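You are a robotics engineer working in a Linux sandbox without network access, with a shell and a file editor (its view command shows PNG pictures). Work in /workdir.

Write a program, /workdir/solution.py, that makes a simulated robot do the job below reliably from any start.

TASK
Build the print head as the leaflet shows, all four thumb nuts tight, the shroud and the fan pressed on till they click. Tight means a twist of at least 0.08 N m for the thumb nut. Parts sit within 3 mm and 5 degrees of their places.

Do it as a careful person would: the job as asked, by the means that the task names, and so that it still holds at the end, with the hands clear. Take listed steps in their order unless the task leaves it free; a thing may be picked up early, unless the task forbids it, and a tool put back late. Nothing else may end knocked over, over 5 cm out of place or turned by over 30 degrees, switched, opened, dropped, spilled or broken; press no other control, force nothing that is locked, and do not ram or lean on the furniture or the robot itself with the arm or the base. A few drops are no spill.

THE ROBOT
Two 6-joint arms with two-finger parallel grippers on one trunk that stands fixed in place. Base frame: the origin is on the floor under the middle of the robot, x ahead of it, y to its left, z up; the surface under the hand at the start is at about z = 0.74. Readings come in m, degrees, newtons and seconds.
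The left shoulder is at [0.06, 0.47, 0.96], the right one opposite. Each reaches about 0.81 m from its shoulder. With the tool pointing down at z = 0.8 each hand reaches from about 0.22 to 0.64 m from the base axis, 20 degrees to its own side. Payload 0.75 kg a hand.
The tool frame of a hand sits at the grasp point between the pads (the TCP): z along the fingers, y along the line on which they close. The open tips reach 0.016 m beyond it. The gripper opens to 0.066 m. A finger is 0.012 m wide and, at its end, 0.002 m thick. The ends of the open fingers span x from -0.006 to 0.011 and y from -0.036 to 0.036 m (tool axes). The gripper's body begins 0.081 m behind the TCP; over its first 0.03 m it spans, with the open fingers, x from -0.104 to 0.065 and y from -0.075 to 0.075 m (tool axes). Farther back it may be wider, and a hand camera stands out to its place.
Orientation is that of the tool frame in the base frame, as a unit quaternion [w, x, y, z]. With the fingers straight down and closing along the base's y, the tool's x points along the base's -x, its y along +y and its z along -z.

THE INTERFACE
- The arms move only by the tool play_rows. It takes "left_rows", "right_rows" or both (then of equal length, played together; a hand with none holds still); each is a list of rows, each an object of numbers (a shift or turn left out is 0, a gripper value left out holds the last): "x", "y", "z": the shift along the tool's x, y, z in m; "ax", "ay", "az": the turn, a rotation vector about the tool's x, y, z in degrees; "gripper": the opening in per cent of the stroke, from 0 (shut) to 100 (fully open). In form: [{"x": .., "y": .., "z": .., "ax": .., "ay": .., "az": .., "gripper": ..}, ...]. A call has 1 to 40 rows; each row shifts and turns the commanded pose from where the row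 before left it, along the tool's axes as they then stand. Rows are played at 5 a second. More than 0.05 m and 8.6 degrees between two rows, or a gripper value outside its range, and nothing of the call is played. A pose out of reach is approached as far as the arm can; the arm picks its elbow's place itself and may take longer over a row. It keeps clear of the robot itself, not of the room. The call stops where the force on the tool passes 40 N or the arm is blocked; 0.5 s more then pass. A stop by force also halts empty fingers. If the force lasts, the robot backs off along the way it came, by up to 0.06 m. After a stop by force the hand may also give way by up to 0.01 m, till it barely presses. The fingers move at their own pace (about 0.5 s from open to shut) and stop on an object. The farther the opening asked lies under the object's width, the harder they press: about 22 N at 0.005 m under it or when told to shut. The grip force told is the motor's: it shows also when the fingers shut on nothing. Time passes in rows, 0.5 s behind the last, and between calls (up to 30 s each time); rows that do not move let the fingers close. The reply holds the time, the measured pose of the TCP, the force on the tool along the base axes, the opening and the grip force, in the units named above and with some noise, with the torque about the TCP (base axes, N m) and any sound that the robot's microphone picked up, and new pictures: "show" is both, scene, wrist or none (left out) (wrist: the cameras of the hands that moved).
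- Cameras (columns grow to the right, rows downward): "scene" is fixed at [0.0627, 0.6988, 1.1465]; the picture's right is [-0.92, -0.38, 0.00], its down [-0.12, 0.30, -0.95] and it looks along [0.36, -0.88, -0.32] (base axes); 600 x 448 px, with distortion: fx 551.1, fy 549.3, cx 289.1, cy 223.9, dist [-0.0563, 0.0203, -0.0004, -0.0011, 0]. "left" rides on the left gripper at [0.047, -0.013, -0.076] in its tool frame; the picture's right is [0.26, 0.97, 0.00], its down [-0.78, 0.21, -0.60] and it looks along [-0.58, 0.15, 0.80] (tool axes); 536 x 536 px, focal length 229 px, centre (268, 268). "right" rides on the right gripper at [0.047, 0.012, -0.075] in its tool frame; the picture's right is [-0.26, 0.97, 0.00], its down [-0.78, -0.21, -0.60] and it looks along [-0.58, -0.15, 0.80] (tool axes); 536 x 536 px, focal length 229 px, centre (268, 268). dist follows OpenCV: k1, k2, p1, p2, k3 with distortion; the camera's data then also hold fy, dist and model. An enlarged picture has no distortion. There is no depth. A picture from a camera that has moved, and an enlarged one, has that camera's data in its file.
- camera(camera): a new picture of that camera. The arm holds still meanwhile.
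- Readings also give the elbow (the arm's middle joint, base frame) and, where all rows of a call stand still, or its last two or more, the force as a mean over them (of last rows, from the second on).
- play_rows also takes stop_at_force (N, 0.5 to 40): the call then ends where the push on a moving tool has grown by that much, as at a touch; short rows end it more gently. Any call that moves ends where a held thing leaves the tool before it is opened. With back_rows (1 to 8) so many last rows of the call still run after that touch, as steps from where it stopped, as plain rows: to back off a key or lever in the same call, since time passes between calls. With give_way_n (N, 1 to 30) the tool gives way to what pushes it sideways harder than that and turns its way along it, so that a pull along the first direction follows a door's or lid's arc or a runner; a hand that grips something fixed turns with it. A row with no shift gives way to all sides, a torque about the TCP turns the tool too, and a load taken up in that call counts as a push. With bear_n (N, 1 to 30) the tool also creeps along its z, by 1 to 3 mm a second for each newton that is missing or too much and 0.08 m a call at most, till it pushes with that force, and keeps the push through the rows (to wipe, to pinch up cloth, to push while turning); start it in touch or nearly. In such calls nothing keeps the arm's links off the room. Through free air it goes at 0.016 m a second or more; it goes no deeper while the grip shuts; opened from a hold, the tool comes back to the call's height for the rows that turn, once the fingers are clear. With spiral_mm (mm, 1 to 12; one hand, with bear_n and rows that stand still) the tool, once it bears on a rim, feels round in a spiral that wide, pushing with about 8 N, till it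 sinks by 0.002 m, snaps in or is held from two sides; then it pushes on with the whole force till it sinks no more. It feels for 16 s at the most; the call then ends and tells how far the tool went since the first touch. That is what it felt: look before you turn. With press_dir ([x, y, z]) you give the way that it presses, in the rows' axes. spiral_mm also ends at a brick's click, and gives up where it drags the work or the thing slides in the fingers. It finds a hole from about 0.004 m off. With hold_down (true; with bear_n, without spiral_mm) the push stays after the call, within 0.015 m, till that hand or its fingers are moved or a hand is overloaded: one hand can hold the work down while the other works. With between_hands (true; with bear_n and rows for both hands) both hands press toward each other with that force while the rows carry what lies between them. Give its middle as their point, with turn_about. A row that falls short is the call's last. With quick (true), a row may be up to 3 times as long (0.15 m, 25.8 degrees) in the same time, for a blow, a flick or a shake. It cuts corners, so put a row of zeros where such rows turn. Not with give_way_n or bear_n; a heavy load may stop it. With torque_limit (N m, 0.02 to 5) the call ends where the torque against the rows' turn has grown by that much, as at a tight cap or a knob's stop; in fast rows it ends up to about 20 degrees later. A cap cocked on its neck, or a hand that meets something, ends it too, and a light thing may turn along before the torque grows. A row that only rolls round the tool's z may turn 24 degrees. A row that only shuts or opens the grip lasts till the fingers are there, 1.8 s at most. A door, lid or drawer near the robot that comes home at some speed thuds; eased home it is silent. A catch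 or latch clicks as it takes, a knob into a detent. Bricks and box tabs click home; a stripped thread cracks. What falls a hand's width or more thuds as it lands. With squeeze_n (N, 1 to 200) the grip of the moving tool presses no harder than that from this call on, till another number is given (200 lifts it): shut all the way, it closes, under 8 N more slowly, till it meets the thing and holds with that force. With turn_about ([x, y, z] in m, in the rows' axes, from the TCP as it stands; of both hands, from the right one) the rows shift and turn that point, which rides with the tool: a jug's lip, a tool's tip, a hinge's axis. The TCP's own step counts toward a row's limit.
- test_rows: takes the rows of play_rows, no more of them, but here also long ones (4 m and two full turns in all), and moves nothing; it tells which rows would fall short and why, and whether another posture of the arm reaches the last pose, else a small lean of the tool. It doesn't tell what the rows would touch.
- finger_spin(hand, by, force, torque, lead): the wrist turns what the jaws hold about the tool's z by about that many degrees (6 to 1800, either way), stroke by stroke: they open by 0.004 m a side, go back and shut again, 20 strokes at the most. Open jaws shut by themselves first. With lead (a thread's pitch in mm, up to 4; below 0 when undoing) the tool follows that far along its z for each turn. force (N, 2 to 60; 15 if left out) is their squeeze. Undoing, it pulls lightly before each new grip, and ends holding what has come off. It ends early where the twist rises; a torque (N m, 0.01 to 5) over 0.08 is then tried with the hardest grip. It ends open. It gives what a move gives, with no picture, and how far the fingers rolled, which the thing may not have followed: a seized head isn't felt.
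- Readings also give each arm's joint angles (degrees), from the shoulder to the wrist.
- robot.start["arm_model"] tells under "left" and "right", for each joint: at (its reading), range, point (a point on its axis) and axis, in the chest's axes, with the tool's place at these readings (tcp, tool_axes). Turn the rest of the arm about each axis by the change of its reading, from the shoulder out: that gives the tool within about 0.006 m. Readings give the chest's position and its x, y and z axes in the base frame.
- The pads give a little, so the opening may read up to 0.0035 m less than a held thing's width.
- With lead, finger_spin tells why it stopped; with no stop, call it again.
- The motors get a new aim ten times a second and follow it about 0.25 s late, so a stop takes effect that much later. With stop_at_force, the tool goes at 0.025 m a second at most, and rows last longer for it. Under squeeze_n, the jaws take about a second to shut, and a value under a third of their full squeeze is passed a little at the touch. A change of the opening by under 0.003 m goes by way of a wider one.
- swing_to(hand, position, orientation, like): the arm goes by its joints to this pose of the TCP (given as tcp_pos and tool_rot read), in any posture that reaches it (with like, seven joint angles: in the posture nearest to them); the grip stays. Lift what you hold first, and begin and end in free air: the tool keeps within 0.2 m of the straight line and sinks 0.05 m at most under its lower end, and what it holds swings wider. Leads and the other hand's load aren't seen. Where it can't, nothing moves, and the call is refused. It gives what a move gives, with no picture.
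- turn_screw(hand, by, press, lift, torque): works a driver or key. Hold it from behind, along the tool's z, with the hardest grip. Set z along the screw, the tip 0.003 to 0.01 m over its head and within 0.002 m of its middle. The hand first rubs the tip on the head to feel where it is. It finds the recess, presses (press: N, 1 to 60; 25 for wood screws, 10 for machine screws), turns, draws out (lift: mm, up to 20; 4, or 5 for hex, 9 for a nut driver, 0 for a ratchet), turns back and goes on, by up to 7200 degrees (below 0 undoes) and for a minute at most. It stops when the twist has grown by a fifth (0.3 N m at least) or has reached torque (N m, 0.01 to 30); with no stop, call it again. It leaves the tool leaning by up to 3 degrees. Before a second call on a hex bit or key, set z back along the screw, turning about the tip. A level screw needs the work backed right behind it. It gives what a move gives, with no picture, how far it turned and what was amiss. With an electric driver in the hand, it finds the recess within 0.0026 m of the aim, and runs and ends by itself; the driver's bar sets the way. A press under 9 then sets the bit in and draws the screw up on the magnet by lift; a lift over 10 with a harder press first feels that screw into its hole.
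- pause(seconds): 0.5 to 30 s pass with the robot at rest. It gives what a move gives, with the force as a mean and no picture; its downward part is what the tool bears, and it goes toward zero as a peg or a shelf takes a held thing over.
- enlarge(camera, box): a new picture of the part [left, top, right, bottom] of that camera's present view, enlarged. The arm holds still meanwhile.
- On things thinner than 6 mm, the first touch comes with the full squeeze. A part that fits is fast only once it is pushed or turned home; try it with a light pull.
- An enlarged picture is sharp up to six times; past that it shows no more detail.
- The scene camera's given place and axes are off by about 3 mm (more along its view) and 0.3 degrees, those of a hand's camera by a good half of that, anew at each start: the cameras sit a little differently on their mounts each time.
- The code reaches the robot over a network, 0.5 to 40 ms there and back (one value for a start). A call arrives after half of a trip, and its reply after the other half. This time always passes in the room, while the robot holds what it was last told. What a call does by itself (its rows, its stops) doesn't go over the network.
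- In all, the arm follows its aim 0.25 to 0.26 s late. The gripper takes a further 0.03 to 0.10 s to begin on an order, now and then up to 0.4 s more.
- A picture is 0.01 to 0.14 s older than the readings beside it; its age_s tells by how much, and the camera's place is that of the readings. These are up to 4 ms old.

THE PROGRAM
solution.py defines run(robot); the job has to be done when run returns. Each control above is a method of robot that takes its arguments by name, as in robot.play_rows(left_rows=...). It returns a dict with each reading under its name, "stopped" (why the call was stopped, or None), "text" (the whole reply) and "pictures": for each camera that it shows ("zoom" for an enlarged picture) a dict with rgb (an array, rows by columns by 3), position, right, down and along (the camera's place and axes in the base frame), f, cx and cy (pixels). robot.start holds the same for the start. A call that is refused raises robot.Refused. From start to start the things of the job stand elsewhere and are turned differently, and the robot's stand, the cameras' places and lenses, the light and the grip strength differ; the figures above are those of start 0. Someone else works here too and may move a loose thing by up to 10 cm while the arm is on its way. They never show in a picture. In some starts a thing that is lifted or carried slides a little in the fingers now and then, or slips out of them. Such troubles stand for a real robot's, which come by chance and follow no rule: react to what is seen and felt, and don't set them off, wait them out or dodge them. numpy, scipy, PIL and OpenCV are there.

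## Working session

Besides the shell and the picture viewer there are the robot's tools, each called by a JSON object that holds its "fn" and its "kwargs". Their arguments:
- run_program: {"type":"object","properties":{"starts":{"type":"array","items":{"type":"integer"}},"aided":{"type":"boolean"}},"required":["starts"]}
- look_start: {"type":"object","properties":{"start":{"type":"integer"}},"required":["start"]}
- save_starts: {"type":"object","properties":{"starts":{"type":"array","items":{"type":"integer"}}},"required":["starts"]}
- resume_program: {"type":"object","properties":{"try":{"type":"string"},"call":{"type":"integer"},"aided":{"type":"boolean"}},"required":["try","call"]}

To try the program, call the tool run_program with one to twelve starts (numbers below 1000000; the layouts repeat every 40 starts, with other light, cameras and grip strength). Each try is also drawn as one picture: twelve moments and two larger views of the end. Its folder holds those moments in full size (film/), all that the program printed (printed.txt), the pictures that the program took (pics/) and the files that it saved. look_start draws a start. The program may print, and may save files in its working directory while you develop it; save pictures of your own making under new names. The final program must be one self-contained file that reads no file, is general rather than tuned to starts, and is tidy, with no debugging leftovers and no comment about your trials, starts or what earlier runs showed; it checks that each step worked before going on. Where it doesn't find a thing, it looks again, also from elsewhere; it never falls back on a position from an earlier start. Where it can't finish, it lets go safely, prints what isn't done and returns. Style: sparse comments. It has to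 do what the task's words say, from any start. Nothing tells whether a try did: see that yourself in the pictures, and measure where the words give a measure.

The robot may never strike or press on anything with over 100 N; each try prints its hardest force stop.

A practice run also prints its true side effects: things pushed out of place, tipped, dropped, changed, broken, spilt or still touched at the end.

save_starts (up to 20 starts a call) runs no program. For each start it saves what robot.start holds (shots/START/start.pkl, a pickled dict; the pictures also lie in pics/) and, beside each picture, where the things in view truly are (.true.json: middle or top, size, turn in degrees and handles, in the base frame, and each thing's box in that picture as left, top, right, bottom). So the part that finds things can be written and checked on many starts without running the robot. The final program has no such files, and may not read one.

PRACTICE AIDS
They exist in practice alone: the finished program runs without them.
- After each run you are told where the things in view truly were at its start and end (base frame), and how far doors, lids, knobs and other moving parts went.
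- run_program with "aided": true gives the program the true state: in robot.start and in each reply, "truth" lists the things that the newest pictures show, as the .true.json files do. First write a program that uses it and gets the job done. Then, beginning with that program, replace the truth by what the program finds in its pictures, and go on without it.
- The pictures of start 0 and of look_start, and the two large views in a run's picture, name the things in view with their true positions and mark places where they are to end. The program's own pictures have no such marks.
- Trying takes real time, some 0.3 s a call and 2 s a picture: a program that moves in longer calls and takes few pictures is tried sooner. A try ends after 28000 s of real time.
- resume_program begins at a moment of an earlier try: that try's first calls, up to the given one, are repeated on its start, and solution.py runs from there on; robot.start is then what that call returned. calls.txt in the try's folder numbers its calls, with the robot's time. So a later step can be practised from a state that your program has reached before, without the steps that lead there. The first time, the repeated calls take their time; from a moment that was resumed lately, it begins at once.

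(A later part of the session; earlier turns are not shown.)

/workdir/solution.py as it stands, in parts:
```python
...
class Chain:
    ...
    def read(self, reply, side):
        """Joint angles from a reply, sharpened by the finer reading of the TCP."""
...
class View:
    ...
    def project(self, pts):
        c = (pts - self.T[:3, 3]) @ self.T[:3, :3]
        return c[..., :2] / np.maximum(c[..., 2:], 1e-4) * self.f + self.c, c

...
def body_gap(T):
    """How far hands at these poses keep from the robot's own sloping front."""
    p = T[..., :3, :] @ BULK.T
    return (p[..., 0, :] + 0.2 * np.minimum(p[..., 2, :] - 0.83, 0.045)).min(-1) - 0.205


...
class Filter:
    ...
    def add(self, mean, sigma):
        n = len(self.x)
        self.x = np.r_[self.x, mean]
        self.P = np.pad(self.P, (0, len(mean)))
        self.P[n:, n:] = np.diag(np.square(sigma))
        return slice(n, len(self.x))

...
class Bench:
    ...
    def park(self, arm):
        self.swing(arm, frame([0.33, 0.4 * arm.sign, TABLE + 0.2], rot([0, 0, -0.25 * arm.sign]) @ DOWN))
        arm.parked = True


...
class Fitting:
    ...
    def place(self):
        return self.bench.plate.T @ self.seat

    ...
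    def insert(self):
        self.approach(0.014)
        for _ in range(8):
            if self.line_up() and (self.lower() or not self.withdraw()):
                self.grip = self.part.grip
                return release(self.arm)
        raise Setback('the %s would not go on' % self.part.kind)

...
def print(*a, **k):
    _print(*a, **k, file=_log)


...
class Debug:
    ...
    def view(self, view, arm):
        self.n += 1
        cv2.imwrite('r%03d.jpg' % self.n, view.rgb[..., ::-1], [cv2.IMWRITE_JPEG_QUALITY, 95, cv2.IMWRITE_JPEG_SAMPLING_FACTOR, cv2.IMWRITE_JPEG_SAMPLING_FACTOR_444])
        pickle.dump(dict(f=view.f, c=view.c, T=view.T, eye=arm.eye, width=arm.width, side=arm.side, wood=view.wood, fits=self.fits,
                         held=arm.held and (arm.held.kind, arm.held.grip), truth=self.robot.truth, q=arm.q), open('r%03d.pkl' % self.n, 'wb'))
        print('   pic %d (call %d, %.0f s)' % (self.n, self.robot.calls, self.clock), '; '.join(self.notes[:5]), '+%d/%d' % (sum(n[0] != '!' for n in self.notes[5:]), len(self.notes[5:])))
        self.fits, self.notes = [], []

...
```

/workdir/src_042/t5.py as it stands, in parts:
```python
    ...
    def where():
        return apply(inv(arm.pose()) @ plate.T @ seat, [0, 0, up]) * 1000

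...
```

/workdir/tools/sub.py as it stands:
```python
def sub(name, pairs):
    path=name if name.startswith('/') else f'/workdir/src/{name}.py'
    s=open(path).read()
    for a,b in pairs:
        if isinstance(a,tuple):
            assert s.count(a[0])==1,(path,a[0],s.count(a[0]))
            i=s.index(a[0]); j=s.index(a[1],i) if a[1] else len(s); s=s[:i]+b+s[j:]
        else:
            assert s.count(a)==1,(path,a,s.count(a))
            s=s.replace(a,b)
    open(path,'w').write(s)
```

```bash
cd /workdir; for s in 134 123 127; do echo == $s; grep -A5 'fingers right' runs/044_start$s/log.txt | cut -c1-300; grep -E 'forget|MISSING|gather|BEAR' runs/044_start$s/log.txt; grep -c 'PART.*True' runs/044_start$s/log.txt; done; python3 tools/build.py dev; (timeout 200 python3 tools/fake.py 3 | tail -5); python3 tools/build.py final; grep -n -E 'dbg|DBG|STATE|Spy|DEDENT|MM\b' solution.py | head; python3 -m pyflakes solution.py 2>&1 | head; head -30 solution.py; cat tools/build.py
```

```text
== 134
fingers right [np.float64(0.89), np.float64(0.84)] [[-0.0, 0.7, 4.0], [-0.1, 0.7, 4.3]]
     facing plate 95
     facing plate 112
     facing mount 53
   pic 33 (call 49, 36 s) nut 0.89/69 s0 [0.4, 0.4, 0.4]; plate 0.74/400 s4 [-2.0, -15.6, -10.2]; plate 0.74/400 s1 [-0.4, 0.3, -0.5]; mount 0.62/45 s1 [-1.0, 0.4, 0.2]; hotend 0.73/127 s1 [1.1, 0.7, -0.2] +7/7
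BEARINGS plate
BEARINGS plate
MISSING []
17
== 123
fingers right [np.float64(0.89), np.float64(0.92)] [[0.4, 1.0, 2.2], [0.4, 1.1, 2.2]]
     facing mount 66
   pic 61 (call 76, 41 s) shroud 0.77/207 s1 [-2.4, -7.3, -3.5]; mount 0.84/400 s1 [0.2, -0.4, 0.6]; shroud 0.77/207 s0 [0.1, -0.1, 0.1]; wheel 0.87/102 s1 [0.0, 1.0, -1.0]; hex 0.74/93 s1 [0.1, 1.4, -1.8] +1/1
BEARINGS shroud
   pic 62 (call 78, 44 s) hotend 0.61/188 s0 [0.3, -0.4, -1.0]; nut 0.72/70 s1 [1.2, 1.1, -1.3]; nut 0.73/70 s0 [0.7, 0.7, -1.4]; round 0.62/106 s0 [0.4, 0.9, -1.2] +0/0
   spot pic  [ 376. -246.] ['fan']
BEARINGS shroud
MISSING []
17
== 127
fingers right [np.float64(0.94), np.float64(0.85)] [[0.2, 1.0, 1.0], [0.2, 1.0, 1.0]]
     facing plate 74
     facing plate 101
     facing mount 65
   pic 73 (call 88, 40 s) plate 0.78/398 s3 [-5.7, -8.3, -1.6]; plate 0.79/398 s1 [0.2, -0.3, 0.0]; mount 0.72/400 s1 [0.5, 0.1, 0.6]; shroud 0.73/253 s1 [0.5, 0.2, -0.1]; wheel 0.88/102 s1 [0.3, 0.3, -0.4] +4/4
BEARINGS plate
BEARINGS plate
MISSING []
17
2337 lines
3 22 [('nut', 10), ('shroud', -10)] 1 1 ['END clock 826 calls 621 real 23']
2141 lines
python3.13: No module named pyflakes
import itertools

import numpy as np
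from scipy.spatial.transform import Rotation


def rot(v):
    v = np.asarray(v, float)
    a = np.sqrt(v @ v)
    if a < 1e-12:
        return np.eye(3)
    x, y, z = v / a
    K = np.array([[0, -z, y], [z, 0, -x], [-y, x, 0]])
    return np.eye(3) + np.sin(a) * K + (1 - np.cos(a)) * K @ K


def rotvec(R):
    return Rotation.from_matrix(R).as_rotvec()


def frame(p=(0, 0, 0), R=None):
    T = np.eye(4)
    T[:3, 3] = p
    if R is not None:
        T[:3, :3] = R
    return T


def inv(T):
    return frame(-T[:3, :3].T @ T[:3, 3], T[:3, :3].T)
"""build.py dev [state.pkl] | build.py final"""
import sys,re,base64,zlib,os
main=sys.argv[1]
mods=['kin','shape','models','see','arm','plan','find','bench','handle']
src=''.join(open(f'/workdir/src/{m}.py').read().rstrip('\n')+'\n' for m in mods)
job=open('/workdir/src/job.py').read()
if main=='final':
    src='\n'.join(l[4:-9] if l.endswith('#DEDENT') else l for l in (src+job).split('\n') if not l.endswith('#DBG'))
else:
    src+=open('/workdir/src/debug.py').read()
    src+='\nSTATE = %r\n'%([base64.b64encode(zlib.compress(open(f,'rb').read())) for f in sys.argv[2:]])
    src+=job
    if main!='dev': src+=open(f'/workdir/src/{main}.py').read()
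compile(src,'solution.py','exec')
open('/workdir/solution.py','w').write(src)
print(len(src.split('\n')),'lines')
```

```bash
cd /workdir; grep -n -E '^(import|from) ' solution.py; cat src/shape.py; cat > /tmp/chk.py <<'EOF'
import ast,builtins,re,symtable
src=open('/workdir/solution.py').read()
t=ast.parse(src)
names=set()
st=symtable.symtable(src,'s','exec')
glob={s.get_name() for s in st.get_symbols() if s.is_assigned() or s.is_imported() or s.is_namespace()}
used=set()
def walk(s):
    for y in s.get_symbols():
        if y.is_referenced() and (y.is_global() or s is st):
            used.add(y.get_name())
            if y.get_name() not in glob and not hasattr(builtins,y.get_name()): print('UNDEFINED',y.get_name(),s.get_name())
        if s.get_type()=='function' and y.is_local() and not y.is_referenced() and y.get_name()!='_' and not y.get_name().startswith('.'):
            inner=any(y.get_name() in [z.get_name() for z in c.get_symbols()] for c in s.get_children())
            if not inner: print('unused local',y.get_name(),s.get_name())
    for c in s.get_children(): walk(c)
walk(st)
print('unused globals',glob-used)
attrs_set={n.attr for n in ast.walk(t) if isinstance(n,ast.Attribute) and isinstance(n.ctx,ast.Store)}
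attrs_get={n.attr for n in ast.walk(t) if isinstance(n,ast.Attribute) and isinstance(n.ctx,ast.Load)}
print('attrs never read',attrs_set-attrs_get)
meths={f.name for c in ast.walk(t) if isinstance(c,ast.ClassDef) for f in c.body if isinstance(f,ast.FunctionDef)}
print('unused methods',{m for m in meths-attrs_get if not m.startswith('__')})
print('long',[(i+1,len(l)) for i,l in enumerate(src.split('\n')) if len(l)>140])
print([ (i+1,l.strip()) for i,l in enumerate(src.split('\n')) if 'print(' in l])
EOF
python3 /tmp/chk.py; grep -l -i refused runs/0[34]*/printed.txt runs/0[34]*/log.txt 2>/dev/null; grep -n '#' solution.py
```

```text
1:import itertools
3:import numpy as np
4:from scipy.spatial.transform import Rotation
133:import cv2
134:from scipy.spatial import ConvexHull, cKDTree
import cv2
from scipy.spatial import ConvexHull, cKDTree


class Shape:
    """Convex solids (mm) with points along their edges, for matching against pictures."""

    def __init__(self, step=1.5):
        self.step, self.solids, self.rows, self.colours = step, [], [], []

    def line(self, a, b, n1, n2, sharp=True, weight=1.0):
        length = np.linalg.norm(b - a)
        count = max(1, round(length / self.step))
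        for t in (np.arange(count) + 0.5) / count:
            self.rows.append(np.r_[a + t * (b - a), (b - a) / length, n1, n2, sharp, weight, len(self.solids)])

    def solid(self, corners, weight=1.0, inner=1.0):
        corners = np.array(corners, float)
        hull = ConvexHull(corners)
        planes, face = np.unique(hull.equations.round(4) + 0.0, axis=0, return_inverse=True)
        face = face.ravel()
        for i, others in enumerate(hull.neighbors if weight else []):
            for k, j in enumerate(others):
                n1, n2 = planes[face[i], :3], planes[face[j], :3]
                if i < j and n1 @ n2 < 0.9995:
                    a, b = corners[np.delete(hull.simplices[i], k)]
                    self.line(a, b, n1, n2, inner * (n1 @ n2 < 0.85), weight)
        centre = corners.mean(0)
        self.solids.append((planes, centre, np.linalg.norm(corners - centre, axis=1).max(), corners[hull.vertices]))

    def prism(self, outline, z0, z1, **kw):
        self.solid([(x, y, z) for x, y in outline for z in (z0, z1)], **kw)

    def box(self, x0, x1, y0, y1, z0, z1, **kw):
        self.prism([(x0, y0), (x1, y0), (x1, y1), (x0, y1)], z0, z1, **kw)

    def lathe(self, profile, at=(0, 0), sides=24, axis='z', **kw):
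        pts = np.array([(*p, h) for r, h in profile for p in circle(r, at, sides)])
        self.solid(pts if axis == 'z' else pts[:, [0, 2, 1]], **kw)

    def mark(self, outline, z, weight=1.0):
        pts = np.array([(x, y, z) for x, y in outline], float)
        up = np.array([0, 0, 1.0])
        for a, b in zip(pts, np.roll(pts, 1, 0)):
            self.line(a, b, up, up, True, weight)
            for row in self.rows[-max(1, round(np.linalg.norm(b - a) / self.step)):]:
                row[-1] = -1

    def done(self):
        rows = np.array(self.rows)
        for k, (planes, *_) in enumerate(self.solids):
            depth = (rows[:, :3] @ planes[:, :3].T + planes[:, 3]).max(1)
            rows = rows[(depth > 0.05) | (rows[:, -1] == k) | (rows[:, -1] < 0)]
        self.pts, self.dirs, self.n1, self.n2 = rows[:, :3] / 1000, rows[:, 3:6], rows[:, 6:9], rows[:, 9:12]
        self.sharp, self.weight = rows[:, 12], rows[:, 13]
        self.solids = [(p * [1, 1, 1, 0.001], c / 1000, r / 1000, v / 1000) for p, c, r, v in self.solids]
        return self.measured()

    @staticmethod
    def joined(pieces):
        s = Shape()
        s.pts = np.vstack([apply(T, p.pts) for p, T in pieces])
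        s.dirs, s.n1, s.n2 = (np.vstack([getattr(p, k) @ T[:3, :3].T for p, T in pieces]) for k in ('dirs', 'n1', 'n2'))
        s.sharp, s.weight = (np.concatenate([getattr(p, k) for p, _ in pieces]) for k in ('sharp', 'weight'))
        s.solids = [(planes @ inv(T), apply(T, c), r, apply(T, v)) for p, T in pieces for planes, c, r, v in p.solids]
        s.colours = [(name, apply(T, np.array(at) / 1000) * 1000) for p, T in pieces for name, at in p.colours]
        return s.measured()

    def measured(self):
        self.corners = np.vstack([s[3] for s in self.solids])
        self.centre = (self.corners.min(0) + self.corners.max(0)) / 2
        self.radius = np.linalg.norm(self.corners - self.centre, axis=1).max()
        return self

    def hides(self, eye, pts, margin=0.0):
        """Which of the points lie behind this shape, seen from the eye (both in its frame)."""
        hidden = np.zeros(len(pts), bool)
        rays = pts - eye
        length = np.linalg.norm(rays, axis=1)
        rays = rays / length[:, None]
        for planes, centre, radius, _ in self.solids:
            c = centre - eye
            near = np.flatnonzero(~hidden & (c @ c - (rays @ c) ** 2 < (radius + abs(margin)) ** 2))
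            if len(near):
                slope = rays[near] @ planes[:, :3].T
                with np.errstate(divide='ignore', invalid='ignore'):
                    t = (margin - planes[:, 3] - planes[:, :3] @ eye) / slope
                enter = np.where(slope < 0, t, 0).max(1)
                leave = np.where(slope > 0, t, np.inf).min(1)
                hidden[near] = enter < np.minimum(leave, length[near] - max(2 * margin, 0))
        return hidden

    def distance(self, pts, within=0.02):
        """A lower bound of the distance from the nearest of the points to this shape."""
        least = within
        for planes, centre, radius, _ in self.solids:
            near = pts[((pts - centre) ** 2).sum(1) < (radius + within) ** 2]
            if len(near):
                least = min(least, (near @ planes[:, :3].T + planes[:, 3]).max(1).min())
        return least


def clearance(a, Ta, b, Tb, within=0.02):
    M = inv(Ta) @ Tb
    if np.linalg.norm(apply(M, b.centre) - a.centre) > a.radius + b.radius + within:
        return within
    return min(a.distance(apply(M, b.pts), within), b.distance(apply(inv(M), a.pts), within))


def circle(r, at=(0, 0), sides=24):
    a = np.arange(sides) * 2 * np.pi / sides
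    r = r * (1 + (np.pi / sides) ** 2 / 2 * (sides > 8))
    return np.c_[at[0] + r * np.cos(a), at[1] + r * np.sin(a)]


def rounded(x0, x1, y0, y1, r):
    out = []
    for k, (x, y) in enumerate([(x1 - r, y1 - r), (x0 + r, y1 - r), (x0 + r, y0 + r), (x1 - r, y0 + r)]):
        a = (k + np.linspace(0, 1, 5)) * np.pi / 2
        out += list(np.c_[x + r * np.cos(a), y + r * np.sin(a)])
    return out

unused local z0 prism
unused local z1 prism
unused local at lathe
unused local sides lathe
unused local z mark
unused local k genexpr
unused local k genexpr
unused local rail mount_shape
unused local k mount_shape
unused local k finger_shape
unused local self sample
unused local margin blockers
unused local best fit_fingers
unused local T genexpr
unused local higher grasps
unused local tilts grasps
unused local leans grasps
unused local at reaching
unused local disc spots
unused local zone genexpr
unused local hull holds
unused local robot __init__
unused local but lying
unused local self linked
unused local self fit_grip
unused local down fit_grip
unused local pivot fit_grip
unused local self swing
unused local margin swing
unused local seat site_plate
unused local hands site_plate
unused local c follow_plate
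unused local doubted gather
unused globals {'run'}
attrs never read {'tilt'}
unused methods {'twist'}
long [(108, 145), (999, 156), (1355, 141), (1387, 143)]
[(2117, "print('Trying again: %s.' % trouble)"), (2131, "print('All parts are on, but %s.' % ' and '.join(bench.doubts) if bench.doubts else 'The print head is built.')"), (2133, "print('Stopped: %s. Not fitted: %s.' % (reason, ', '.join(step[0] for step in steps) or 'nothing'))"), (2139, "print('While laying a part down, %s.' % trouble)")]
933:# Nearer to the robot than this, an upright hand can't turn all the way round.
935:# Where the fingers may close on each kind: place (mm), headings (degrees), width and height of the tips (mm).
947:# More of them, good enough to bring a far part nearer.
1011:                # With the wrist nearly straight, the forearm has to roll far.
1140:# Radius of a part's spot on the table, and how much wider the bare ring round it is.
1143:# Least and greatest brightness, red to green and blue to green, relative to the wood.
1268:# The turn (degrees) after which each kind looks the same again.
1270:# These look much the same after a half turn.
1390:                # Pictures of the parts stand at the back, so a find there has to be a clear one.
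1459:        # Tall things stand at the back of the table, leaning away.
1511:# For pressing on each kind: the height of its top, the gap between the fingertips and their place along its y (mm).
1735:        # A ring that is this low is either on its post or well beside it.
1965:# Hand poses for the first look round: place, height, heading and tilt.
1968:# The leaflet's steps: kind, seat above the deck and how far above it the part first meets the work (mm).
```

```bash
cd /workdir; cat > /tmp/p1.py <<'EOF'
import sys; sys.path.insert(0,'tools')
from sub import sub
sub('kin',[("""import itertools

import numpy as np
from scipy.spatial.transform import Rotation
""","""\"\"\"Builds the print head from its loose parts, guided by the two hand cameras.\"\"\"
import itertools

import cv2
import numpy as np
from scipy.spatial import ConvexHull, cKDTree
from scipy.spatial.transform import Rotation
""")])
sub('shape',[("""import cv2
from scipy.spatial import ConvexHull, cKDTree
""","")])
sub('arm',[("""    @property
    def twist(self):
        \"\"\"The clockwise torque of the last joint, its own friction included.\"\"\"
        return self.torques[5] * self.chain.clockwise

""","")])
sub('plan',[("""        self.width, self.tilt, self.lean = width / 1000, tilt, lean
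""","""        self.width = width / 1000
        self.tilt, self.lean = tilt, lean  #DBG
"""),
("""    return np.where((spare > 0.006) & (length > 0.27) & (body_gap(T) > 0), 0.04 / np.maximum(spare, 0.006) + 9 * (spare < 0.012) + 0.12 * roll ** 2, np.inf)
""","""    cost = 0.04 / np.maximum(spare, 0.006) + 9 * (spare < 0.012) + 0.12 * roll ** 2
    return np.where((spare > 0.006) & (length > 0.27) & (body_gap(T) > 0), cost, np.inf)
""")])
sub('handle',[("'twist %.3f' % arm.twist","'twist %.3f' % (arm.torques[5] * arm.chain.clockwise)"),
("""        uv, c = view.project(self.place[:3, 3])
        for angles""","""        uv = view.project(self.place[:3, 3])[0]
        for angles""")])
sub('job',[("""        except Setback as trouble:
            print('While laying a part down, %s.' % trouble)
        bench.park(arm)
""","""        except (Setback, robot.Refused) as trouble:
            print('While laying a part down: %s.' % trouble)
        bench.park(arm)
""")])
EOF
python3 /tmp/p1.py; python3 tools/build.py dev; (timeout 200 python3 tools/fake.py 5 | tail -2); python3 tools/build.py final; python3 /tmp/chk.py | grep -v 'unused local'; python3 -c "
import re
s=open('/workdir/solution.py').read()
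print(len(re.findall(r'\n\n\n\n',s)), [m.group(0) for m in re.finditer(r'[^\n]\n\n?(def|class) \w+',s)])
import importlib.util; sp=importlib.util.spec_from_file_location('s','/workdir/solution.py'); m=importlib.util.module_from_spec(sp); sp.loader.exec_module(m); print('ok')"; sed -n '/^def run/,$p' solution.py; rm -rf src_045; cp -r src src_045; cp solution.py final_045.py
```

```text
2335 lines
5 23 [('round', 20), ('hex', 20), ('wheel', 20), ('wheel', 10), ('wheel', 38), ('nut', 10), ('nut', -30), ('hotend', 48), ('shroud', 10)] 1 0 ['END clock 804 calls 630 real 21']
2138 lines
unused globals {'run'}
attrs never read set()
unused methods set()
long [(111, 145), (1352, 141), (1384, 143)]
[(2114, "print('Trying again: %s.' % trouble)"), (2128, "print('All parts are on, but %s.' % ' and '.join(bench.doubts) if bench.doubts else 'The print head is built.')"), (2130, "print('Stopped: %s. Not fitted: %s.' % (reason, ', '.join(step[0] for step in steps) or 'nothing'))"), (2136, "print('While laying a part down: %s.' % trouble)")]
0 ['}\n\ndef woodiness']
ok
def run(robot):
    bench, steps = Bench(robot), list(STEPS)
    try:
        survey(bench)
        persist(bench, site_plate)
        while steps:
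            persist(bench, build, *steps[0])
            steps.pop(0)
        if bench.clicks < len(CLICKING):
            persist(bench, press_shroud)
        print('All parts are on, but %s.' % ' and '.join(bench.doubts) if bench.doubts else 'The print head is built.')
    except (Unfinished, Setback, robot.Refused) as reason:
        print('Stopped: %s. Not fitted: %s.' % (reason, ', '.join(step[0] for step in steps) or 'nothing'))
    for arm in bench.arms:
        try:
            if arm.held:
                put_away(bench, arm)
        except (Setback, robot.Refused) as trouble:
            print('While laying a part down: %s.' % trouble)
        bench.park(arm)
```

```bash
cd /workdir; sed -i '1s/^$/\n/' src/see.py; python3 tools/build.py final; grep -n -B4 '^def woodiness' solution.py; rm -rf src_045; cp -r src src_045; cp solution.py final_045.py
```

```text
2139 lines
384-    'shroud': shroud_shape(), 'fan': fan_shape(), 'finger+': finger_shape(1), 'finger-': finger_shape(-1),
385-    'palm': palm_shape()}.items()}
386-
387-
388:def woodiness(rgb):
```

{"fn": "run_program", "kwargs": {"starts": [141,145,30,31,32,33,34,35,36,37,38,39]}}

```text
start 141: the program ran to its end; ended at 1054 s after 950 calls; force stops 0; side effects: none; picture: runs/045_start141/film.png
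truly, at the start (base frame, m): carriage plate middle [0.467, -0.053, 0.76], turned 24.0 degrees; round spacer middle [0.558, 0.133, 0.744], turned 93.0 degrees; carriage wheel middle [0.336, -0.219, 0.745], turned 131.0 degrees; round spacer middle [0.314, 0.108, 0.744], turned 152.0 degrees; carriage wheel middle [0.434, 0.09, 0.745], turned -124.0 degrees; hex spacer middle [0.392, 0.212, 0.744], turned -126.0 degrees; carriage wheel middle [0.329, -0.112, 0.745], turned 15.0 degrees; hex spacer middle [0.488, 0.275, 0.744], turned 21.0 degrees; carriage wheel middle [0.459, 0.146, 0.745], turned -110.0 degrees; hot end mount middle [0.577, 0.219, 0.753], turned 170.0 degrees; hot end middle [0.37, 0.062, 0.751], turned 39.0 degrees; thumb nut middle [0.396, -0.175, 0.745], turned 64.0 degrees; thumb nut middle [0.544, -0.159, 0.745], turned 69.0 degrees; thumb nut middle [0.375, -0.029, 0.745], turned 90.0 degrees; thumb nut middle [0.317, -0.043, 0.745], turned -57.0 degrees; fan shroud middle [0.564, 0.073, 0.755], turned 47.0 degrees
truly, at the end (base frame, m): carriage plate middle [0.37, 0.151, 0.76], turned -49.0 degrees; round spacer middle [0.419, 0.141, 0.75], turned 101.0 degrees; carriage wheel middle [0.374, 0.101, 0.76], turned 114.0 degrees; round spacer middle [0.367, 0.201, 0.75], turned -16.0 degrees; carriage wheel middle [0.419, 0.141, 0.76], turned -128.0 degrees; hex spacer middle [0.321, 0.161, 0.75], turned 132.0 degrees; carriage wheel middle [0.321, 0.161, 0.76], turned -63.0 degrees; carriage wheel middle [0.367, 0.201, 0.76], turned 66.0 degrees; hot end mount middle [0.37, 0.151, 0.778], turned -49.0 degrees; hot end middle [0.372, 0.153, 0.784], turned -49.0 degrees; thumb nut middle [0.321, 0.162, 0.779], turned -123.0 degrees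; thumb nut middle [0.374, 0.101, 0.779], turned -84.0 degrees; thumb nut middle [0.419, 0.141, 0.779], turned -122.0 degrees; thumb nut middle [0.366, 0.201, 0.779], turned 33.0 degrees; fan shroud middle [0.37, 0.151, 0.789], turned 131.0 degrees; hot end fan middle [0.37, 0.151, 0.804], turned 131.0 degrees
Trying again: the nut is not where it was.
The print head is built.

start 145: the program ran to its end; ended at 1013 s after 841 calls; force stops 0; side effects: none; picture: runs/045_start145/film.png
truly, at the start (base frame, m): carriage plate middle [0.449, 0.056, 0.76], turned -97.0 degrees; round spacer middle [0.333, -0.044, 0.744], turned 33.0 degrees; carriage wheel middle [0.614, -0.025, 0.745], turned -135.0 degrees; round spacer middle [0.372, 0.067, 0.744], turned -41.0 degrees; carriage wheel middle [0.569, -0.216, 0.745], turned 108.0 degrees; hex spacer middle [0.282, 0.102, 0.744], turned 38.0 degrees; carriage wheel middle [0.54, -0.266, 0.745], turned 52.0 degrees; hex spacer middle [0.322, 0.126, 0.744], turned -88.0 degrees; carriage wheel middle [0.559, 0.084, 0.745], turned 139.0 degrees; hot end mount middle [0.544, 0.199, 0.753], turned -104.0 degrees; hot end middle [0.385, 0.201, 0.751], turned 165.0 degrees; thumb nut middle [0.472, -0.03, 0.745], turned -177.0 degrees; thumb nut middle [0.416, -0.209, 0.745], turned -9.0 degrees; thumb nut middle [0.372, 0.112, 0.745], turned -1.0 degrees; thumb nut middle [0.599, -0.279, 0.745], turned 157.0 degrees; fan shroud middle [0.539, -0.12, 0.755], turned 127.0 degrees
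truly, at the end (base frame, m): carriage plate middle [0.318, -0.023, 0.76], turned -125.0 degrees; carriage wheel middle [0.271, -0.039, 0.76], turned -20.0 degrees; round spacer middle [0.366, -0.008, 0.75], turned 10.0 degrees; carriage wheel middle [0.32, -0.073, 0.76], turned 86.0 degrees; hex spacer middle [0.317, 0.027, 0.75], turned -80.0 degrees; carriage wheel middle [0.366, -0.008, 0.76], turned 55.0 degrees; hex spacer middle [0.271, -0.039, 0.75], turned 144.0 degrees; carriage wheel middle [0.317, 0.027, 0.76], turned 90.0 degrees; hot end mount middle [0.318, -0.024, 0.778], turned -125.0 degrees; hot end middle [0.32, -0.025, 0.784], turned -125.0 degrees; thumb nut middle [0.27, -0.039, 0.779], turned -7.0 degrees; thumb nut middle [0.32, -0.073, 0.779], turned 158.0 degrees; thumb nut middle [0.365, -0.008, 0.779], turned 124.0 degrees; thumb nut middle [0.316, 0.027, 0.779], turned -39.0 degrees; fan shroud middle [0.318, -0.024, 0.789], turned -125.0 degrees; hot end fan middle [0.318, -0.024, 0.804], turned -35.0 degrees
The print head is built.

start 30: the program ran to its end; ended at 1083 s after 887 calls; force stops 0; side effects: none; picture: runs/045_start30/film.png
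truly, at the start (base frame, m): carriage plate middle [0.467, 0.058, 0.76], turned -93.0 degrees; round spacer middle [0.267, 0.314, 0.744], turned -155.0 degrees; carriage wheel middle [0.605, -0.014, 0.745], turned 37.0 degrees; round spacer middle [0.388, 0.118, 0.744], turned -96.0 degrees; carriage wheel middle [0.571, 0.051, 0.745], turned 44.0 degrees; hex spacer middle [0.294, 0.283, 0.744], turned -96.0 degrees; carriage wheel middle [0.354, -0.052, 0.745], turned 79.0 degrees; hex spacer middle [0.289, 0.17, 0.744], turned -14.0 degrees; carriage wheel middle [0.423, -0.19, 0.745], turned 131.0 degrees; hot end mount middle [0.54, 0.252, 0.753], turned 105.0 degrees; hot end middle [0.323, 0.12, 0.751], turned 94.0 degrees; thumb nut middle [0.257, 0.005, 0.745], turned -20.0 degrees; thumb nut middle [0.61, -0.205, 0.745], turned -102.0 degrees; thumb nut middle [0.531, -0.26, 0.745], turned -136.0 degrees; thumb nut middle [0.338, -0.151, 0.745], turned 147.0 degrees; fan shroud middle [0.512, -0.079, 0.755], turned -102.0 degrees
truly, at the end (base frame, m): carriage plate middle [0.33, -0.01, 0.76], turned -144.0 degrees; carriage wheel middle [0.281, -0.009, 0.76], turned -61.0 degrees; round spacer middle [0.381, -0.01, 0.75], turned -87.0 degrees; carriage wheel middle [0.345, 0.038, 0.76], turned -132.0 degrees; hex spacer middle [0.345, 0.038, 0.75], turned 85.0 degrees; carriage wheel middle [0.38, -0.01, 0.76], turned 25.0 degrees; hex spacer middle [0.28, -0.009, 0.75], turned -97.0 degrees; carriage wheel middle [0.316, -0.058, 0.76], turned -11.0 degrees; hot end mount middle [0.33, -0.01, 0.778], turned -144.0 degrees; hot end middle [0.332, -0.011, 0.784], turned -144.0 degrees; thumb nut middle [0.38, -0.01, 0.779], turned 81.0 degrees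; thumb nut middle [0.28, -0.009, 0.779], turned 100.0 degrees; thumb nut middle [0.345, 0.038, 0.779], turned 35.0 degrees; thumb nut middle [0.316, -0.058, 0.779], turned -66.0 degrees; fan shroud middle [0.33, -0.01, 0.789], turned 36.0 degrees; hot end fan middle [0.33, -0.01, 0.804], turned -144.0 degrees
Trying again: the wheel is not where it was.
The print head is built.

start 31: the program ran to its end; ended at 977 s after 831 calls; force stops 0; side effects: none; picture: runs/045_start31/film.png
truly, at the start (base frame, m): carriage plate middle [0.405, -0.01, 0.76], turned -90.0 degrees; round spacer middle [0.453, 0.2, 0.744], turned -140.0 degrees; carriage wheel middle [0.23, -0.122, 0.745], turned 55.0 degrees; round spacer middle [0.476, 0.062, 0.744], turned -156.0 degrees; carriage wheel middle [0.494, 0.111, 0.745], turned 49.0 degrees; hex spacer middle [0.476, -0.051, 0.744], turned -17.0 degrees; carriage wheel middle [0.444, -0.112, 0.745], turned 131.0 degrees; hex spacer middle [0.298, -0.024, 0.744], turned 139.0 degrees; carriage wheel middle [0.336, -0.119, 0.745], turned 16.0 degrees; hot end mount middle [0.407, 0.296, 0.753], turned 160.0 degrees; hot end middle [0.31, 0.098, 0.751], turned -156.0 degrees; thumb nut middle [0.542, -0.237, 0.745], turned -19.0 degrees; thumb nut middle [0.306, -0.283, 0.745], turned 65.0 degrees; thumb nut middle [0.218, -0.008, 0.745], turned -64.0 degrees; thumb nut middle [0.554, -0.295, 0.745], turned -35.0 degrees; fan shroud middle [0.43, -0.234, 0.755], turned 6.0 degrees
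truly, at the end (base frame, m): carriage plate middle [0.315, -0.011, 0.76], turned -120.0 degrees; carriage wheel middle [0.309, 0.039, 0.76], turned -36.0 degrees; round spacer middle [0.321, -0.061, 0.75], turned 159.0 degrees; carriage wheel middle [0.269, -0.031, 0.76], turned -42.0 degrees; hex spacer middle [0.269, -0.031, 0.75], turned 102.0 degrees; carriage wheel middle [0.361, 0.009, 0.76], turned 114.0 degrees; carriage wheel middle [0.321, -0.06, 0.76], turned -86.0 degrees; hot end mount middle [0.315, -0.011, 0.778], turned -120.0 degrees; hot end middle [0.317, -0.011, 0.784], turned -120.0 degrees; thumb nut middle [0.269, -0.031, 0.779], turned 161.0 degrees; thumb nut middle [0.321, -0.061, 0.779], turned -126.0 degrees; thumb nut middle [0.361, 0.009, 0.779], turned -159.0 degrees; thumb nut middle [0.309, 0.039, 0.779], turned 140.0 degrees; fan shroud middle [0.315, -0.011, 0.789], turned 60.0 degrees; hot end fan middle [0.315, -0.011, 0.804], turned 60.0 degrees; guide post middle [0.405, 0.429, 0.776], turned -90.0 degrees
Trying again: the wheel is not where it was.
The print head is built.

start 32: the program ran to its end; ended at 1053 s after 917 calls; force stops 0; side effects: none; picture: runs/045_start32/film.png
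truly, at the start (base frame, m): carriage plate middle [0.499, 0.057, 0.76], turned 94.0 degrees; round spacer middle [0.461, 0.397, 0.744], turned 114.0 degrees; carriage wheel middle [0.332, 0.144, 0.745], turned 119.0 degrees; round spacer middle [0.369, 0.212, 0.744], turned -151.0 degrees; carriage wheel middle [0.39, 0.092, 0.745], turned 19.0 degrees; hex spacer middle [0.317, 0.212, 0.744], turned -89.0 degrees; carriage wheel middle [0.503, -0.053, 0.745], turned 76.0 degrees; hex spacer middle [0.426, 0.181, 0.744], turned 29.0 degrees; carriage wheel middle [0.328, 0.317, 0.745], turned -17.0 degrees; hot end mount middle [0.604, 0.322, 0.753], turned 138.0 degrees; hot end middle [0.424, 0.314, 0.751], turned 34.0 degrees; thumb nut middle [0.582, -0.079, 0.745], turned 9.0 degrees; thumb nut middle [0.497, -0.108, 0.745], turned -4.0 degrees; thumb nut middle [0.395, 0.251, 0.745], turned 175.0 degrees; thumb nut middle [0.432, -0.162, 0.745], turned -18.0 degrees; fan shroud middle [0.6, 0.189, 0.755], turned -58.0 degrees
truly, at the end (base frame, m): carriage plate middle [0.37, 0.06, 0.76], turned 43.0 degrees; carriage wheel middle [0.38, 0.109, 0.76], turned -17.0 degrees; carriage wheel middle [0.362, 0.01, 0.76], turned -44.0 degrees; carriage wheel middle [0.42, 0.065, 0.76], turned 34.0 degrees; carriage wheel middle [0.321, 0.055, 0.76], turned -108.0 degrees; hot end mount middle [0.371, 0.06, 0.778], turned 43.0 degrees; hot end middle [0.369, 0.061, 0.784], turned 43.0 degrees; thumb nut middle [0.42, 0.065, 0.779], turned -177.0 degrees; thumb nut middle [0.361, 0.011, 0.779], turned 161.0 degrees; thumb nut middle [0.38, 0.109, 0.779], turned -96.0 degrees; thumb nut middle [0.321, 0.055, 0.779], turned 109.0 degrees; fan shroud middle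 [0.371, 0.06, 0.789], turned 43.0 degrees; hot end fan middle [0.371, 0.06, 0.804], turned -137.0 degrees; black lead middle [0.396, -0.45, 0.743]; blue lead middle [0.396, -0.32, 0.743]; black plug middle [0.513, -0.425, 0.746], turned -90.0 degrees
Trying again: the nut is not where it was.
All parts are on, but a catch may not have taken.

start 33: the program ran to its end; ended at 1305 s after 1106 calls; force stops 4, the hardest at 57 N; side effects: none; picture: runs/045_start33/film.png
truly, at the start (base frame, m): carriage plate middle [0.307, 0.078, 0.76], turned -168.0 degrees; round spacer middle [0.236, 0.31, 0.744], turned 96.0 degrees; carriage wheel middle [0.348, -0.106, 0.745], turned 151.0 degrees; round spacer middle [0.339, -0.064, 0.744], turned 6.0 degrees; carriage wheel middle [0.302, -0.075, 0.745], turned 92.0 degrees; hex spacer middle [0.3, -0.024, 0.744], turned 8.0 degrees; carriage wheel middle [0.229, -0.216, 0.745], turned 174.0 degrees; hex spacer middle [0.27, 0.242, 0.744], turned -134.0 degrees; carriage wheel middle [0.586, -0.23, 0.745], turned -112.0 degrees; hot end mount middle [0.455, 0.209, 0.753], turned 99.0 degrees; hot end middle [0.339, 0.194, 0.751], turned 134.0 degrees; thumb nut middle [0.403, 0.084, 0.745], turned 140.0 degrees; thumb nut middle [0.29, -0.123, 0.745], turned -82.0 degrees; thumb nut middle [0.461, -0.329, 0.745], turned 162.0 degrees; thumb nut middle [0.453, -0.166, 0.745], turned -23.0 degrees; fan shroud middle [0.451, -0.007, 0.755], turned 14.0 degrees
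truly, at the end (base frame, m): carriage plate middle [0.334, 0.021, 0.76], turned 5.0 degrees; carriage wheel middle [0.292, 0.048, 0.76], turned -85.0 degrees; round spacer middle [0.292, 0.048, 0.75], turned 148.0 degrees; carriage wheel middle [0.372, 0.054, 0.76], turned -6.0 degrees; hex spacer middle [0.377, -0.006, 0.75], turned -117.0 degrees; carriage wheel middle [0.377, -0.006, 0.76], turned -62.0 degrees; hex spacer middle [0.297, -0.012, 0.75], turned 119.0 degrees; carriage wheel middle [0.297, -0.012, 0.76], turned 82.0 degrees; hot end mount middle [0.335, 0.021, 0.778], turned 5.0 degrees; hot end middle [0.334, 0.023, 0.784], turned 5.0 degrees; thumb nut middle [0.297, -0.012, 0.779], turned 142.0 degrees; thumb nut middle [0.292, 0.047, 0.779], turned -113.0 degrees; thumb nut middle [0.377, -0.006, 0.779], turned -39.0 degrees; thumb nut middle [0.372, 0.054, 0.779], turned -15.0 degrees; fan shroud middle [0.335, 0.021, 0.789], turned 5.0 degrees; hot end fan middle [0.335, 0.021, 0.804], turned -175.0 degrees
Trying again: the round is not where it was.
Trying again: the fingers missed the nut.
Trying again: the fingers missed the nut.
All parts are on, but a nut may not be tight.

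start 34: the program ran to its end; ended at 1038 s after 876 calls; force stops 0; side effects: none; picture: runs/045_start34/film.png
truly, at the start (base frame, m): carriage plate middle [0.422, 0.063, 0.76], turned 72.0 degrees; round spacer middle [0.325, 0.04, 0.744], turned 0.0 degrees; carriage wheel middle [0.432, 0.202, 0.745], turned 30.0 degrees; round spacer middle [0.296, 0.205, 0.744], turned -11.0 degrees; carriage wheel middle [0.338, 0.199, 0.745], turned -93.0 degrees; hex spacer middle [0.264, 0.28, 0.744], turned -139.0 degrees; carriage wheel middle [0.459, -0.266, 0.745], turned -176.0 degrees; hex spacer middle [0.227, 0.285, 0.744], turned -100.0 degrees; carriage wheel middle [0.571, -0.126, 0.745], turned 108.0 degrees; hot end mount middle [0.435, 0.305, 0.753], turned 27.0 degrees; hot end middle [0.562, 0.268, 0.751], turned -25.0 degrees; thumb nut middle [0.265, 0.102, 0.745], turned 143.0 degrees; thumb nut middle [0.258, -0.101, 0.745], turned 131.0 degrees; thumb nut middle [0.483, -0.093, 0.745], turned 173.0 degrees; thumb nut middle [0.414, -0.117, 0.745], turned -46.0 degrees; fan shroud middle [0.543, -0.019, 0.755], turned -113.0 degrees
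truly, at the end (base frame, m): carriage plate middle [0.35, -0.029, 0.76], turned 66.0 degrees; carriage wheel middle [0.394, -0.004, 0.76], turned 81.0 degrees; carriage wheel middle [0.338, 0.02, 0.76], turned 157.0 degrees; hex spacer middle [0.362, -0.078, 0.75], turned 42.0 degrees; carriage wheel middle [0.307, -0.053, 0.76], turned 76.0 degrees; carriage wheel middle [0.362, -0.078, 0.76], turned 57.0 degrees; hot end mount middle [0.35, -0.029, 0.778], turned 67.0 degrees; hot end middle [0.348, -0.028, 0.784], turned 67.0 degrees; thumb nut middle [0.393, -0.004, 0.779], turned -52.0 degrees; thumb nut middle [0.307, -0.054, 0.779], turned -83.0 degrees; thumb nut middle [0.362, -0.078, 0.779], turned -31.0 degrees; thumb nut middle [0.338, 0.02, 0.779], turned 121.0 degrees; fan shroud middle [0.35, -0.029, 0.789], turned 66.0 degrees; hot end fan middle [0.35, -0.029, 0.804], turned -23.0 degrees; blue lead middle [0.296, -0.37, 0.743]; blue plug middle [0.412, -0.395, 0.746], turned -90.0 degrees
The print head is built.

start 35: the program ran to its end; ended at 493 s after 500 calls; force stops 0; side effects: none; picture: runs/045_start35/film.png
truly, at the start (base frame, m): carriage plate middle [0.363, 0.317, 0.76], turned 103.0 degrees; round spacer middle [0.261, 0.326, 0.744], turned 150.0 degrees; carriage wheel middle [0.276, 0.088, 0.745], turned -40.0 degrees; round spacer middle [0.27, 0.193, 0.744], turned 78.0 degrees; carriage wheel middle [0.249, 0.155, 0.745], turned 32.0 degrees; hex spacer middle [0.207, -0.051, 0.744], turned 18.0 degrees; carriage wheel middle [0.421, -0.177, 0.745], turned -177.0 degrees; hex spacer middle [0.561, 0.212, 0.744], turned 98.0 degrees; carriage wheel middle [0.32, 0.007, 0.745], turned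 120.0 degrees; hot end mount middle [0.397, 0.043, 0.753], turned 84.0 degrees; hot end middle [0.379, 0.158, 0.751], turned 105.0 degrees; thumb nut middle [0.368, -0.164, 0.745], turned 164.0 degrees; thumb nut middle [0.529, 0.031, 0.745], turned -102.0 degrees; thumb nut middle [0.493, -0.207, 0.745], turned 147.0 degrees; thumb nut middle [0.482, -0.004, 0.745], turned -34.0 degrees; fan shroud middle [0.355, -0.088, 0.755], turned -176.0 degrees
truly, at the end (base frame, m): carriage plate middle [0.366, 0.313, 0.76], turned 104.0 degrees; round spacer middle [0.328, 0.344, 0.75], turned 117.0 degrees; carriage wheel middle [0.328, 0.344, 0.76], turned 94.0 degrees; round spacer middle [0.347, 0.267, 0.75], turned 60.0 degrees; carriage wheel middle [0.347, 0.267, 0.76], turned -15.0 degrees; hex spacer middle [0.386, 0.358, 0.75], turned -16.0 degrees; carriage wheel middle [0.386, 0.359, 0.76], turned -43.0 degrees; hex spacer middle [0.405, 0.281, 0.75], turned 150.0 degrees; carriage wheel middle [0.405, 0.281, 0.76], turned 117.0 degrees; hot end mount middle [0.41, 0.095, 0.762], turned 89.0 degrees; hot end middle [0.379, 0.16, 0.751], turned 104.0 degrees; thumb nut middle [0.368, -0.164, 0.745], turned 164.0 degrees; thumb nut middle [0.529, 0.031, 0.745], turned -102.0 degrees; thumb nut middle [0.493, -0.207, 0.745], turned 147.0 degrees; thumb nut middle [0.482, -0.004, 0.745], turned -34.0 degrees; fan shroud middle [0.355, -0.088, 0.755], turned -176.0 degrees
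Trying again: the round is not where it was.
Trying again: the mount slipped out.
Trying again: the mount is not where it was.
Trying again: the mount is not where it was.
Trying again: the mount is not where it was.
Trying again: the mount is not where it was.
Trying again: the mount is not where it was.
Trying again: the mount is not where it was.
Trying again: the mount is not where it was.
Stopped: too many setbacks. Not fitted: mount, nut, nut, nut, nut, hotend, shroud, fan.

start 36: the program ran to its end; ended at 1015 s after 875 calls; force stops 0; side effects: none; picture: runs/045_start36/film.png
truly, at the start (base frame, m): carriage plate middle [0.506, -0.096, 0.76], turned 75.0 degrees; round spacer middle [0.373, -0.115, 0.744], turned 25.0 degrees; carriage wheel middle [0.345, -0.155, 0.745], turned 175.0 degrees; round spacer middle [0.435, 0.024, 0.744], turned -160.0 degrees; carriage wheel middle [0.225, -0.348, 0.745], turned 150.0 degrees; hex spacer middle [0.345, 0.18, 0.744], turned 125.0 degrees; carriage wheel middle [0.265, -0.127, 0.745], turned -77.0 degrees; hex spacer middle [0.452, -0.008, 0.744], turned -132.0 degrees; carriage wheel middle [0.219, -0.156, 0.745], turned 80.0 degrees; hot end mount middle [0.433, 0.135, 0.753], turned 123.0 degrees; hot end middle [0.546, 0.119, 0.751], turned -125.0 degrees; thumb nut middle [0.385, -0.004, 0.745], turned 179.0 degrees; thumb nut middle [0.465, -0.243, 0.745], turned 0.0 degrees; thumb nut middle [0.257, -0.059, 0.745], turned -59.0 degrees; thumb nut middle [0.302, 0.027, 0.745], turned 166.0 degrees; fan shroud middle [0.286, -0.273, 0.755], turned 169.0 degrees
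truly, at the end (base frame, m): carriage plate middle [0.421, -0.175, 0.76], turned -98.0 degrees; round spacer middle [0.456, -0.139, 0.75], turned -25.0 degrees; carriage wheel middle [0.445, -0.219, 0.76], turned 112.0 degrees; carriage wheel middle [0.386, -0.211, 0.76], turned -65.0 degrees; hex spacer middle [0.386, -0.211, 0.75], turned -65.0 degrees; carriage wheel middle [0.457, -0.139, 0.76], turned 172.0 degrees; hex spacer middle [0.397, -0.131, 0.75], turned -24.0 degrees; carriage wheel middle [0.397, -0.131, 0.76], turned 58.0 degrees; hot end mount middle [0.422, -0.174, 0.778], turned -98.0 degrees; hot end middle [0.424, -0.175, 0.784], turned -98.0 degrees; thumb nut middle [0.386, -0.21, 0.779], turned -81.0 degrees; thumb nut middle [0.445, -0.219, 0.779], turned -44.0 degrees; thumb nut middle [0.456, -0.139, 0.779], turned -64.0 degrees; thumb nut middle [0.397, -0.131, 0.779], turned -93.0 degrees; fan shroud middle [0.422, -0.174, 0.789], turned 82.0 degrees; hot end fan middle [0.422, -0.174, 0.804], turned -98.0 degrees
Trying again: the mount is not where it was.
The print head is built.

start 37: the program ran to its end; ended at 1426 s after 1161 calls; force stops 0; side effects: none; picture: runs/045_start37/film.png
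truly, at the start (base frame, m): carriage plate middle [0.614, 0.106, 0.76], turned -30.0 degrees; round spacer middle [0.544, -0.011, 0.744], turned -99.0 degrees; carriage wheel middle [0.556, -0.211, 0.745], turned 165.0 degrees; round spacer middle [0.429, 0.222, 0.744], turned -65.0 degrees; carriage wheel middle [0.318, -0.157, 0.745], turned -94.0 degrees; hex spacer middle [0.463, 0.244, 0.744], turned -178.0 degrees; carriage wheel middle [0.353, 0.13, 0.745], turned -125.0 degrees; hex spacer middle [0.371, 0.278, 0.744], turned 132.0 degrees; carriage wheel middle [0.49, -0.029, 0.745], turned -68.0 degrees; hot end mount middle [0.405, 0.37, 0.753], turned 157.0 degrees; hot end middle [0.605, 0.307, 0.751], turned 68.0 degrees; thumb nut middle [0.432, -0.087, 0.745], turned -88.0 degrees; thumb nut middle [0.569, -0.092, 0.745], turned 65.0 degrees; thumb nut middle [0.603, 0.219, 0.745], turned -69.0 degrees; thumb nut middle [0.403, 0.008, 0.745], turned 111.0 degrees; fan shroud middle [0.425, 0.138, 0.755], turned -97.0 degrees
truly, at the end (base frame, m): carriage plate middle [0.329, 0.01, 0.76], turned 3.0 degrees; carriage wheel middle [0.367, 0.042, 0.76], turned 171.0 degrees; carriage wheel middle [0.287, 0.038, 0.76], turned 15.0 degrees; carriage wheel middle [0.37, -0.018, 0.76], turned 151.0 degrees; carriage wheel middle [0.29, -0.022, 0.76], turned 39.0 degrees; hot end mount middle [0.329, 0.01, 0.778], turned 3.0 degrees; hot end middle [0.329, 0.013, 0.784], turned 4.0 degrees; thumb nut middle [0.287, 0.038, 0.779], turned 84.0 degrees; thumb nut middle [0.37, -0.017, 0.779], turned 127.0 degrees; thumb nut middle [0.29, -0.022, 0.779], turned 169.0 degrees; thumb nut middle [0.367, 0.043, 0.779], turned 21.0 degrees; fan shroud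 middle [0.329, 0.01, 0.789], turned -177.0 degrees; hot end fan middle [0.329, 0.01, 0.804], turned -87.0 degrees; black lead middle [0.396, -0.45, 0.743]; blue lead middle [0.396, -0.32, 0.743]; black plug middle [0.513, -0.425, 0.746], turned -90.0 degrees
Trying again: the mount is not where it was.
The print head is built.

start 38: the program ran to its end; ended at 982 s after 883 calls; force stops 0; side effects: none; picture: runs/045_start38/film.png
truly, at the start (base frame, m): carriage plate middle [0.43, 0.034, 0.76], turned 61.0 degrees; round spacer middle [0.562, 0.125, 0.744], turned -165.0 degrees; carriage wheel middle [0.385, 0.292, 0.745], turned 48.0 degrees; round spacer middle [0.465, 0.192, 0.744], turned 98.0 degrees; carriage wheel middle [0.623, -0.175, 0.745], turned -3.0 degrees; hex spacer middle [0.314, 0.235, 0.744], turned 123.0 degrees; carriage wheel middle [0.457, -0.302, 0.745], turned -79.0 degrees; hex spacer middle [0.276, 0.215, 0.744], turned -116.0 degrees; carriage wheel middle [0.327, -0.07, 0.745], turned -165.0 degrees; hot end mount middle [0.523, 0.286, 0.753], turned 85.0 degrees; hot end middle [0.286, 0.124, 0.751], turned -32.0 degrees; thumb nut middle [0.271, -0.002, 0.745], turned 68.0 degrees; thumb nut middle [0.428, 0.153, 0.745], turned -33.0 degrees; thumb nut middle [0.323, -0.026, 0.745], turned -130.0 degrees; thumb nut middle [0.349, -0.16, 0.745], turned 118.0 degrees; fan shroud middle [0.32, -0.228, 0.755], turned -124.0 degrees
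truly, at the end (base frame, m): carriage plate middle [0.37, 0.078, 0.76], turned 20.0 degrees; carriage wheel middle [0.322, 0.092, 0.76], turned -80.0 degrees; round spacer middle [0.322, 0.092, 0.75], turned -32.0 degrees; carriage wheel middle [0.418, 0.064, 0.76], turned -12.0 degrees; hex spacer middle [0.418, 0.063, 0.75], turned 144.0 degrees; carriage wheel middle [0.343, 0.036, 0.76], turned 155.0 degrees; hex spacer middle [0.343, 0.036, 0.75], turned -175.0 degrees; carriage wheel middle [0.397, 0.12, 0.76], turned -95.0 degrees; hot end mount middle [0.37, 0.078, 0.778], turned 20.0 degrees; hot end middle [0.369, 0.08, 0.784], turned 20.0 degrees; thumb nut middle [0.397, 0.12, 0.779], turned -152.0 degrees; thumb nut middle [0.322, 0.092, 0.779], turned 75.0 degrees; thumb nut middle [0.343, 0.036, 0.779], turned 38.0 degrees; thumb nut middle [0.418, 0.063, 0.779], turned -49.0 degrees; fan shroud middle [0.37, 0.078, 0.789], turned -159.0 degrees; hot end fan middle [0.37, 0.078, 0.804], turned 21.0 degrees
The print head is built.

start 39: the program ran to its end; ended at 1118 s after 1017 calls; force stops 0; side effects: none; picture: runs/045_start39/film.png
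truly, at the start (base frame, m): carriage plate middle [0.51, 0.045, 0.76], turned -156.0 degrees; round spacer middle [0.323, 0.154, 0.744], turned 63.0 degrees; carriage wheel middle [0.322, -0.059, 0.745], turned -49.0 degrees; round spacer middle [0.348, 0.306, 0.744], turned 14.0 degrees; carriage wheel middle [0.382, 0.014, 0.745], turned -87.0 degrees; hex spacer middle [0.232, 0.167, 0.744], turned 169.0 degrees; carriage wheel middle [0.534, -0.073, 0.745], turned -22.0 degrees; hex spacer middle [0.247, 0.213, 0.744], turned -133.0 degrees; carriage wheel middle [0.338, -0.143, 0.745], turned -4.0 degrees; hot end mount middle [0.482, 0.274, 0.753], turned 144.0 degrees; hot end middle [0.308, 0.02, 0.751], turned 101.0 degrees; thumb nut middle [0.406, 0.095, 0.745], turned -25.0 degrees; thumb nut middle [0.383, -0.177, 0.745], turned -100.0 degrees; thumb nut middle [0.321, -0.293, 0.745], turned -161.0 degrees; thumb nut middle [0.324, 0.219, 0.745], turned 84.0 degrees; fan shroud middle [0.524, -0.226, 0.755], turned 78.0 degrees
truly, at the end (base frame, m): carriage plate middle [0.42, 0.163, 0.76], turned 144.0 degrees; round spacer middle [0.37, 0.162, 0.75], turned -30.0 degrees; carriage wheel middle [0.37, 0.162, 0.76], turned -160.0 degrees; hex spacer middle [0.405, 0.211, 0.75], turned -142.0 degrees; carriage wheel middle [0.405, 0.211, 0.76], turned -135.0 degrees; hex spacer middle [0.47, 0.163, 0.75], turned -144.0 degrees; carriage wheel middle [0.47, 0.163, 0.76], turned 47.0 degrees; hot end mount middle [0.42, 0.162, 0.778], turned 144.0 degrees; hot end middle [0.418, 0.16, 0.784], turned 144.0 degrees; thumb nut middle [0.37, 0.162, 0.779], turned 160.0 degrees; thumb nut middle [0.47, 0.163, 0.779], turned 102.0 degrees; thumb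 nut middle [0.405, 0.21, 0.779], turned 49.0 degrees; thumb nut middle [0.435, 0.115, 0.779], turned -142.0 degrees; fan shroud middle [0.42, 0.162, 0.789], turned 144.0 degrees; hot end fan middle [0.42, 0.162, 0.804], turned -126.0 degrees; guide post middle [0.405, 0.479, 0.776], turned -90.0 degrees
Trying again: the hotend is not where it was.
The print head is built.
```

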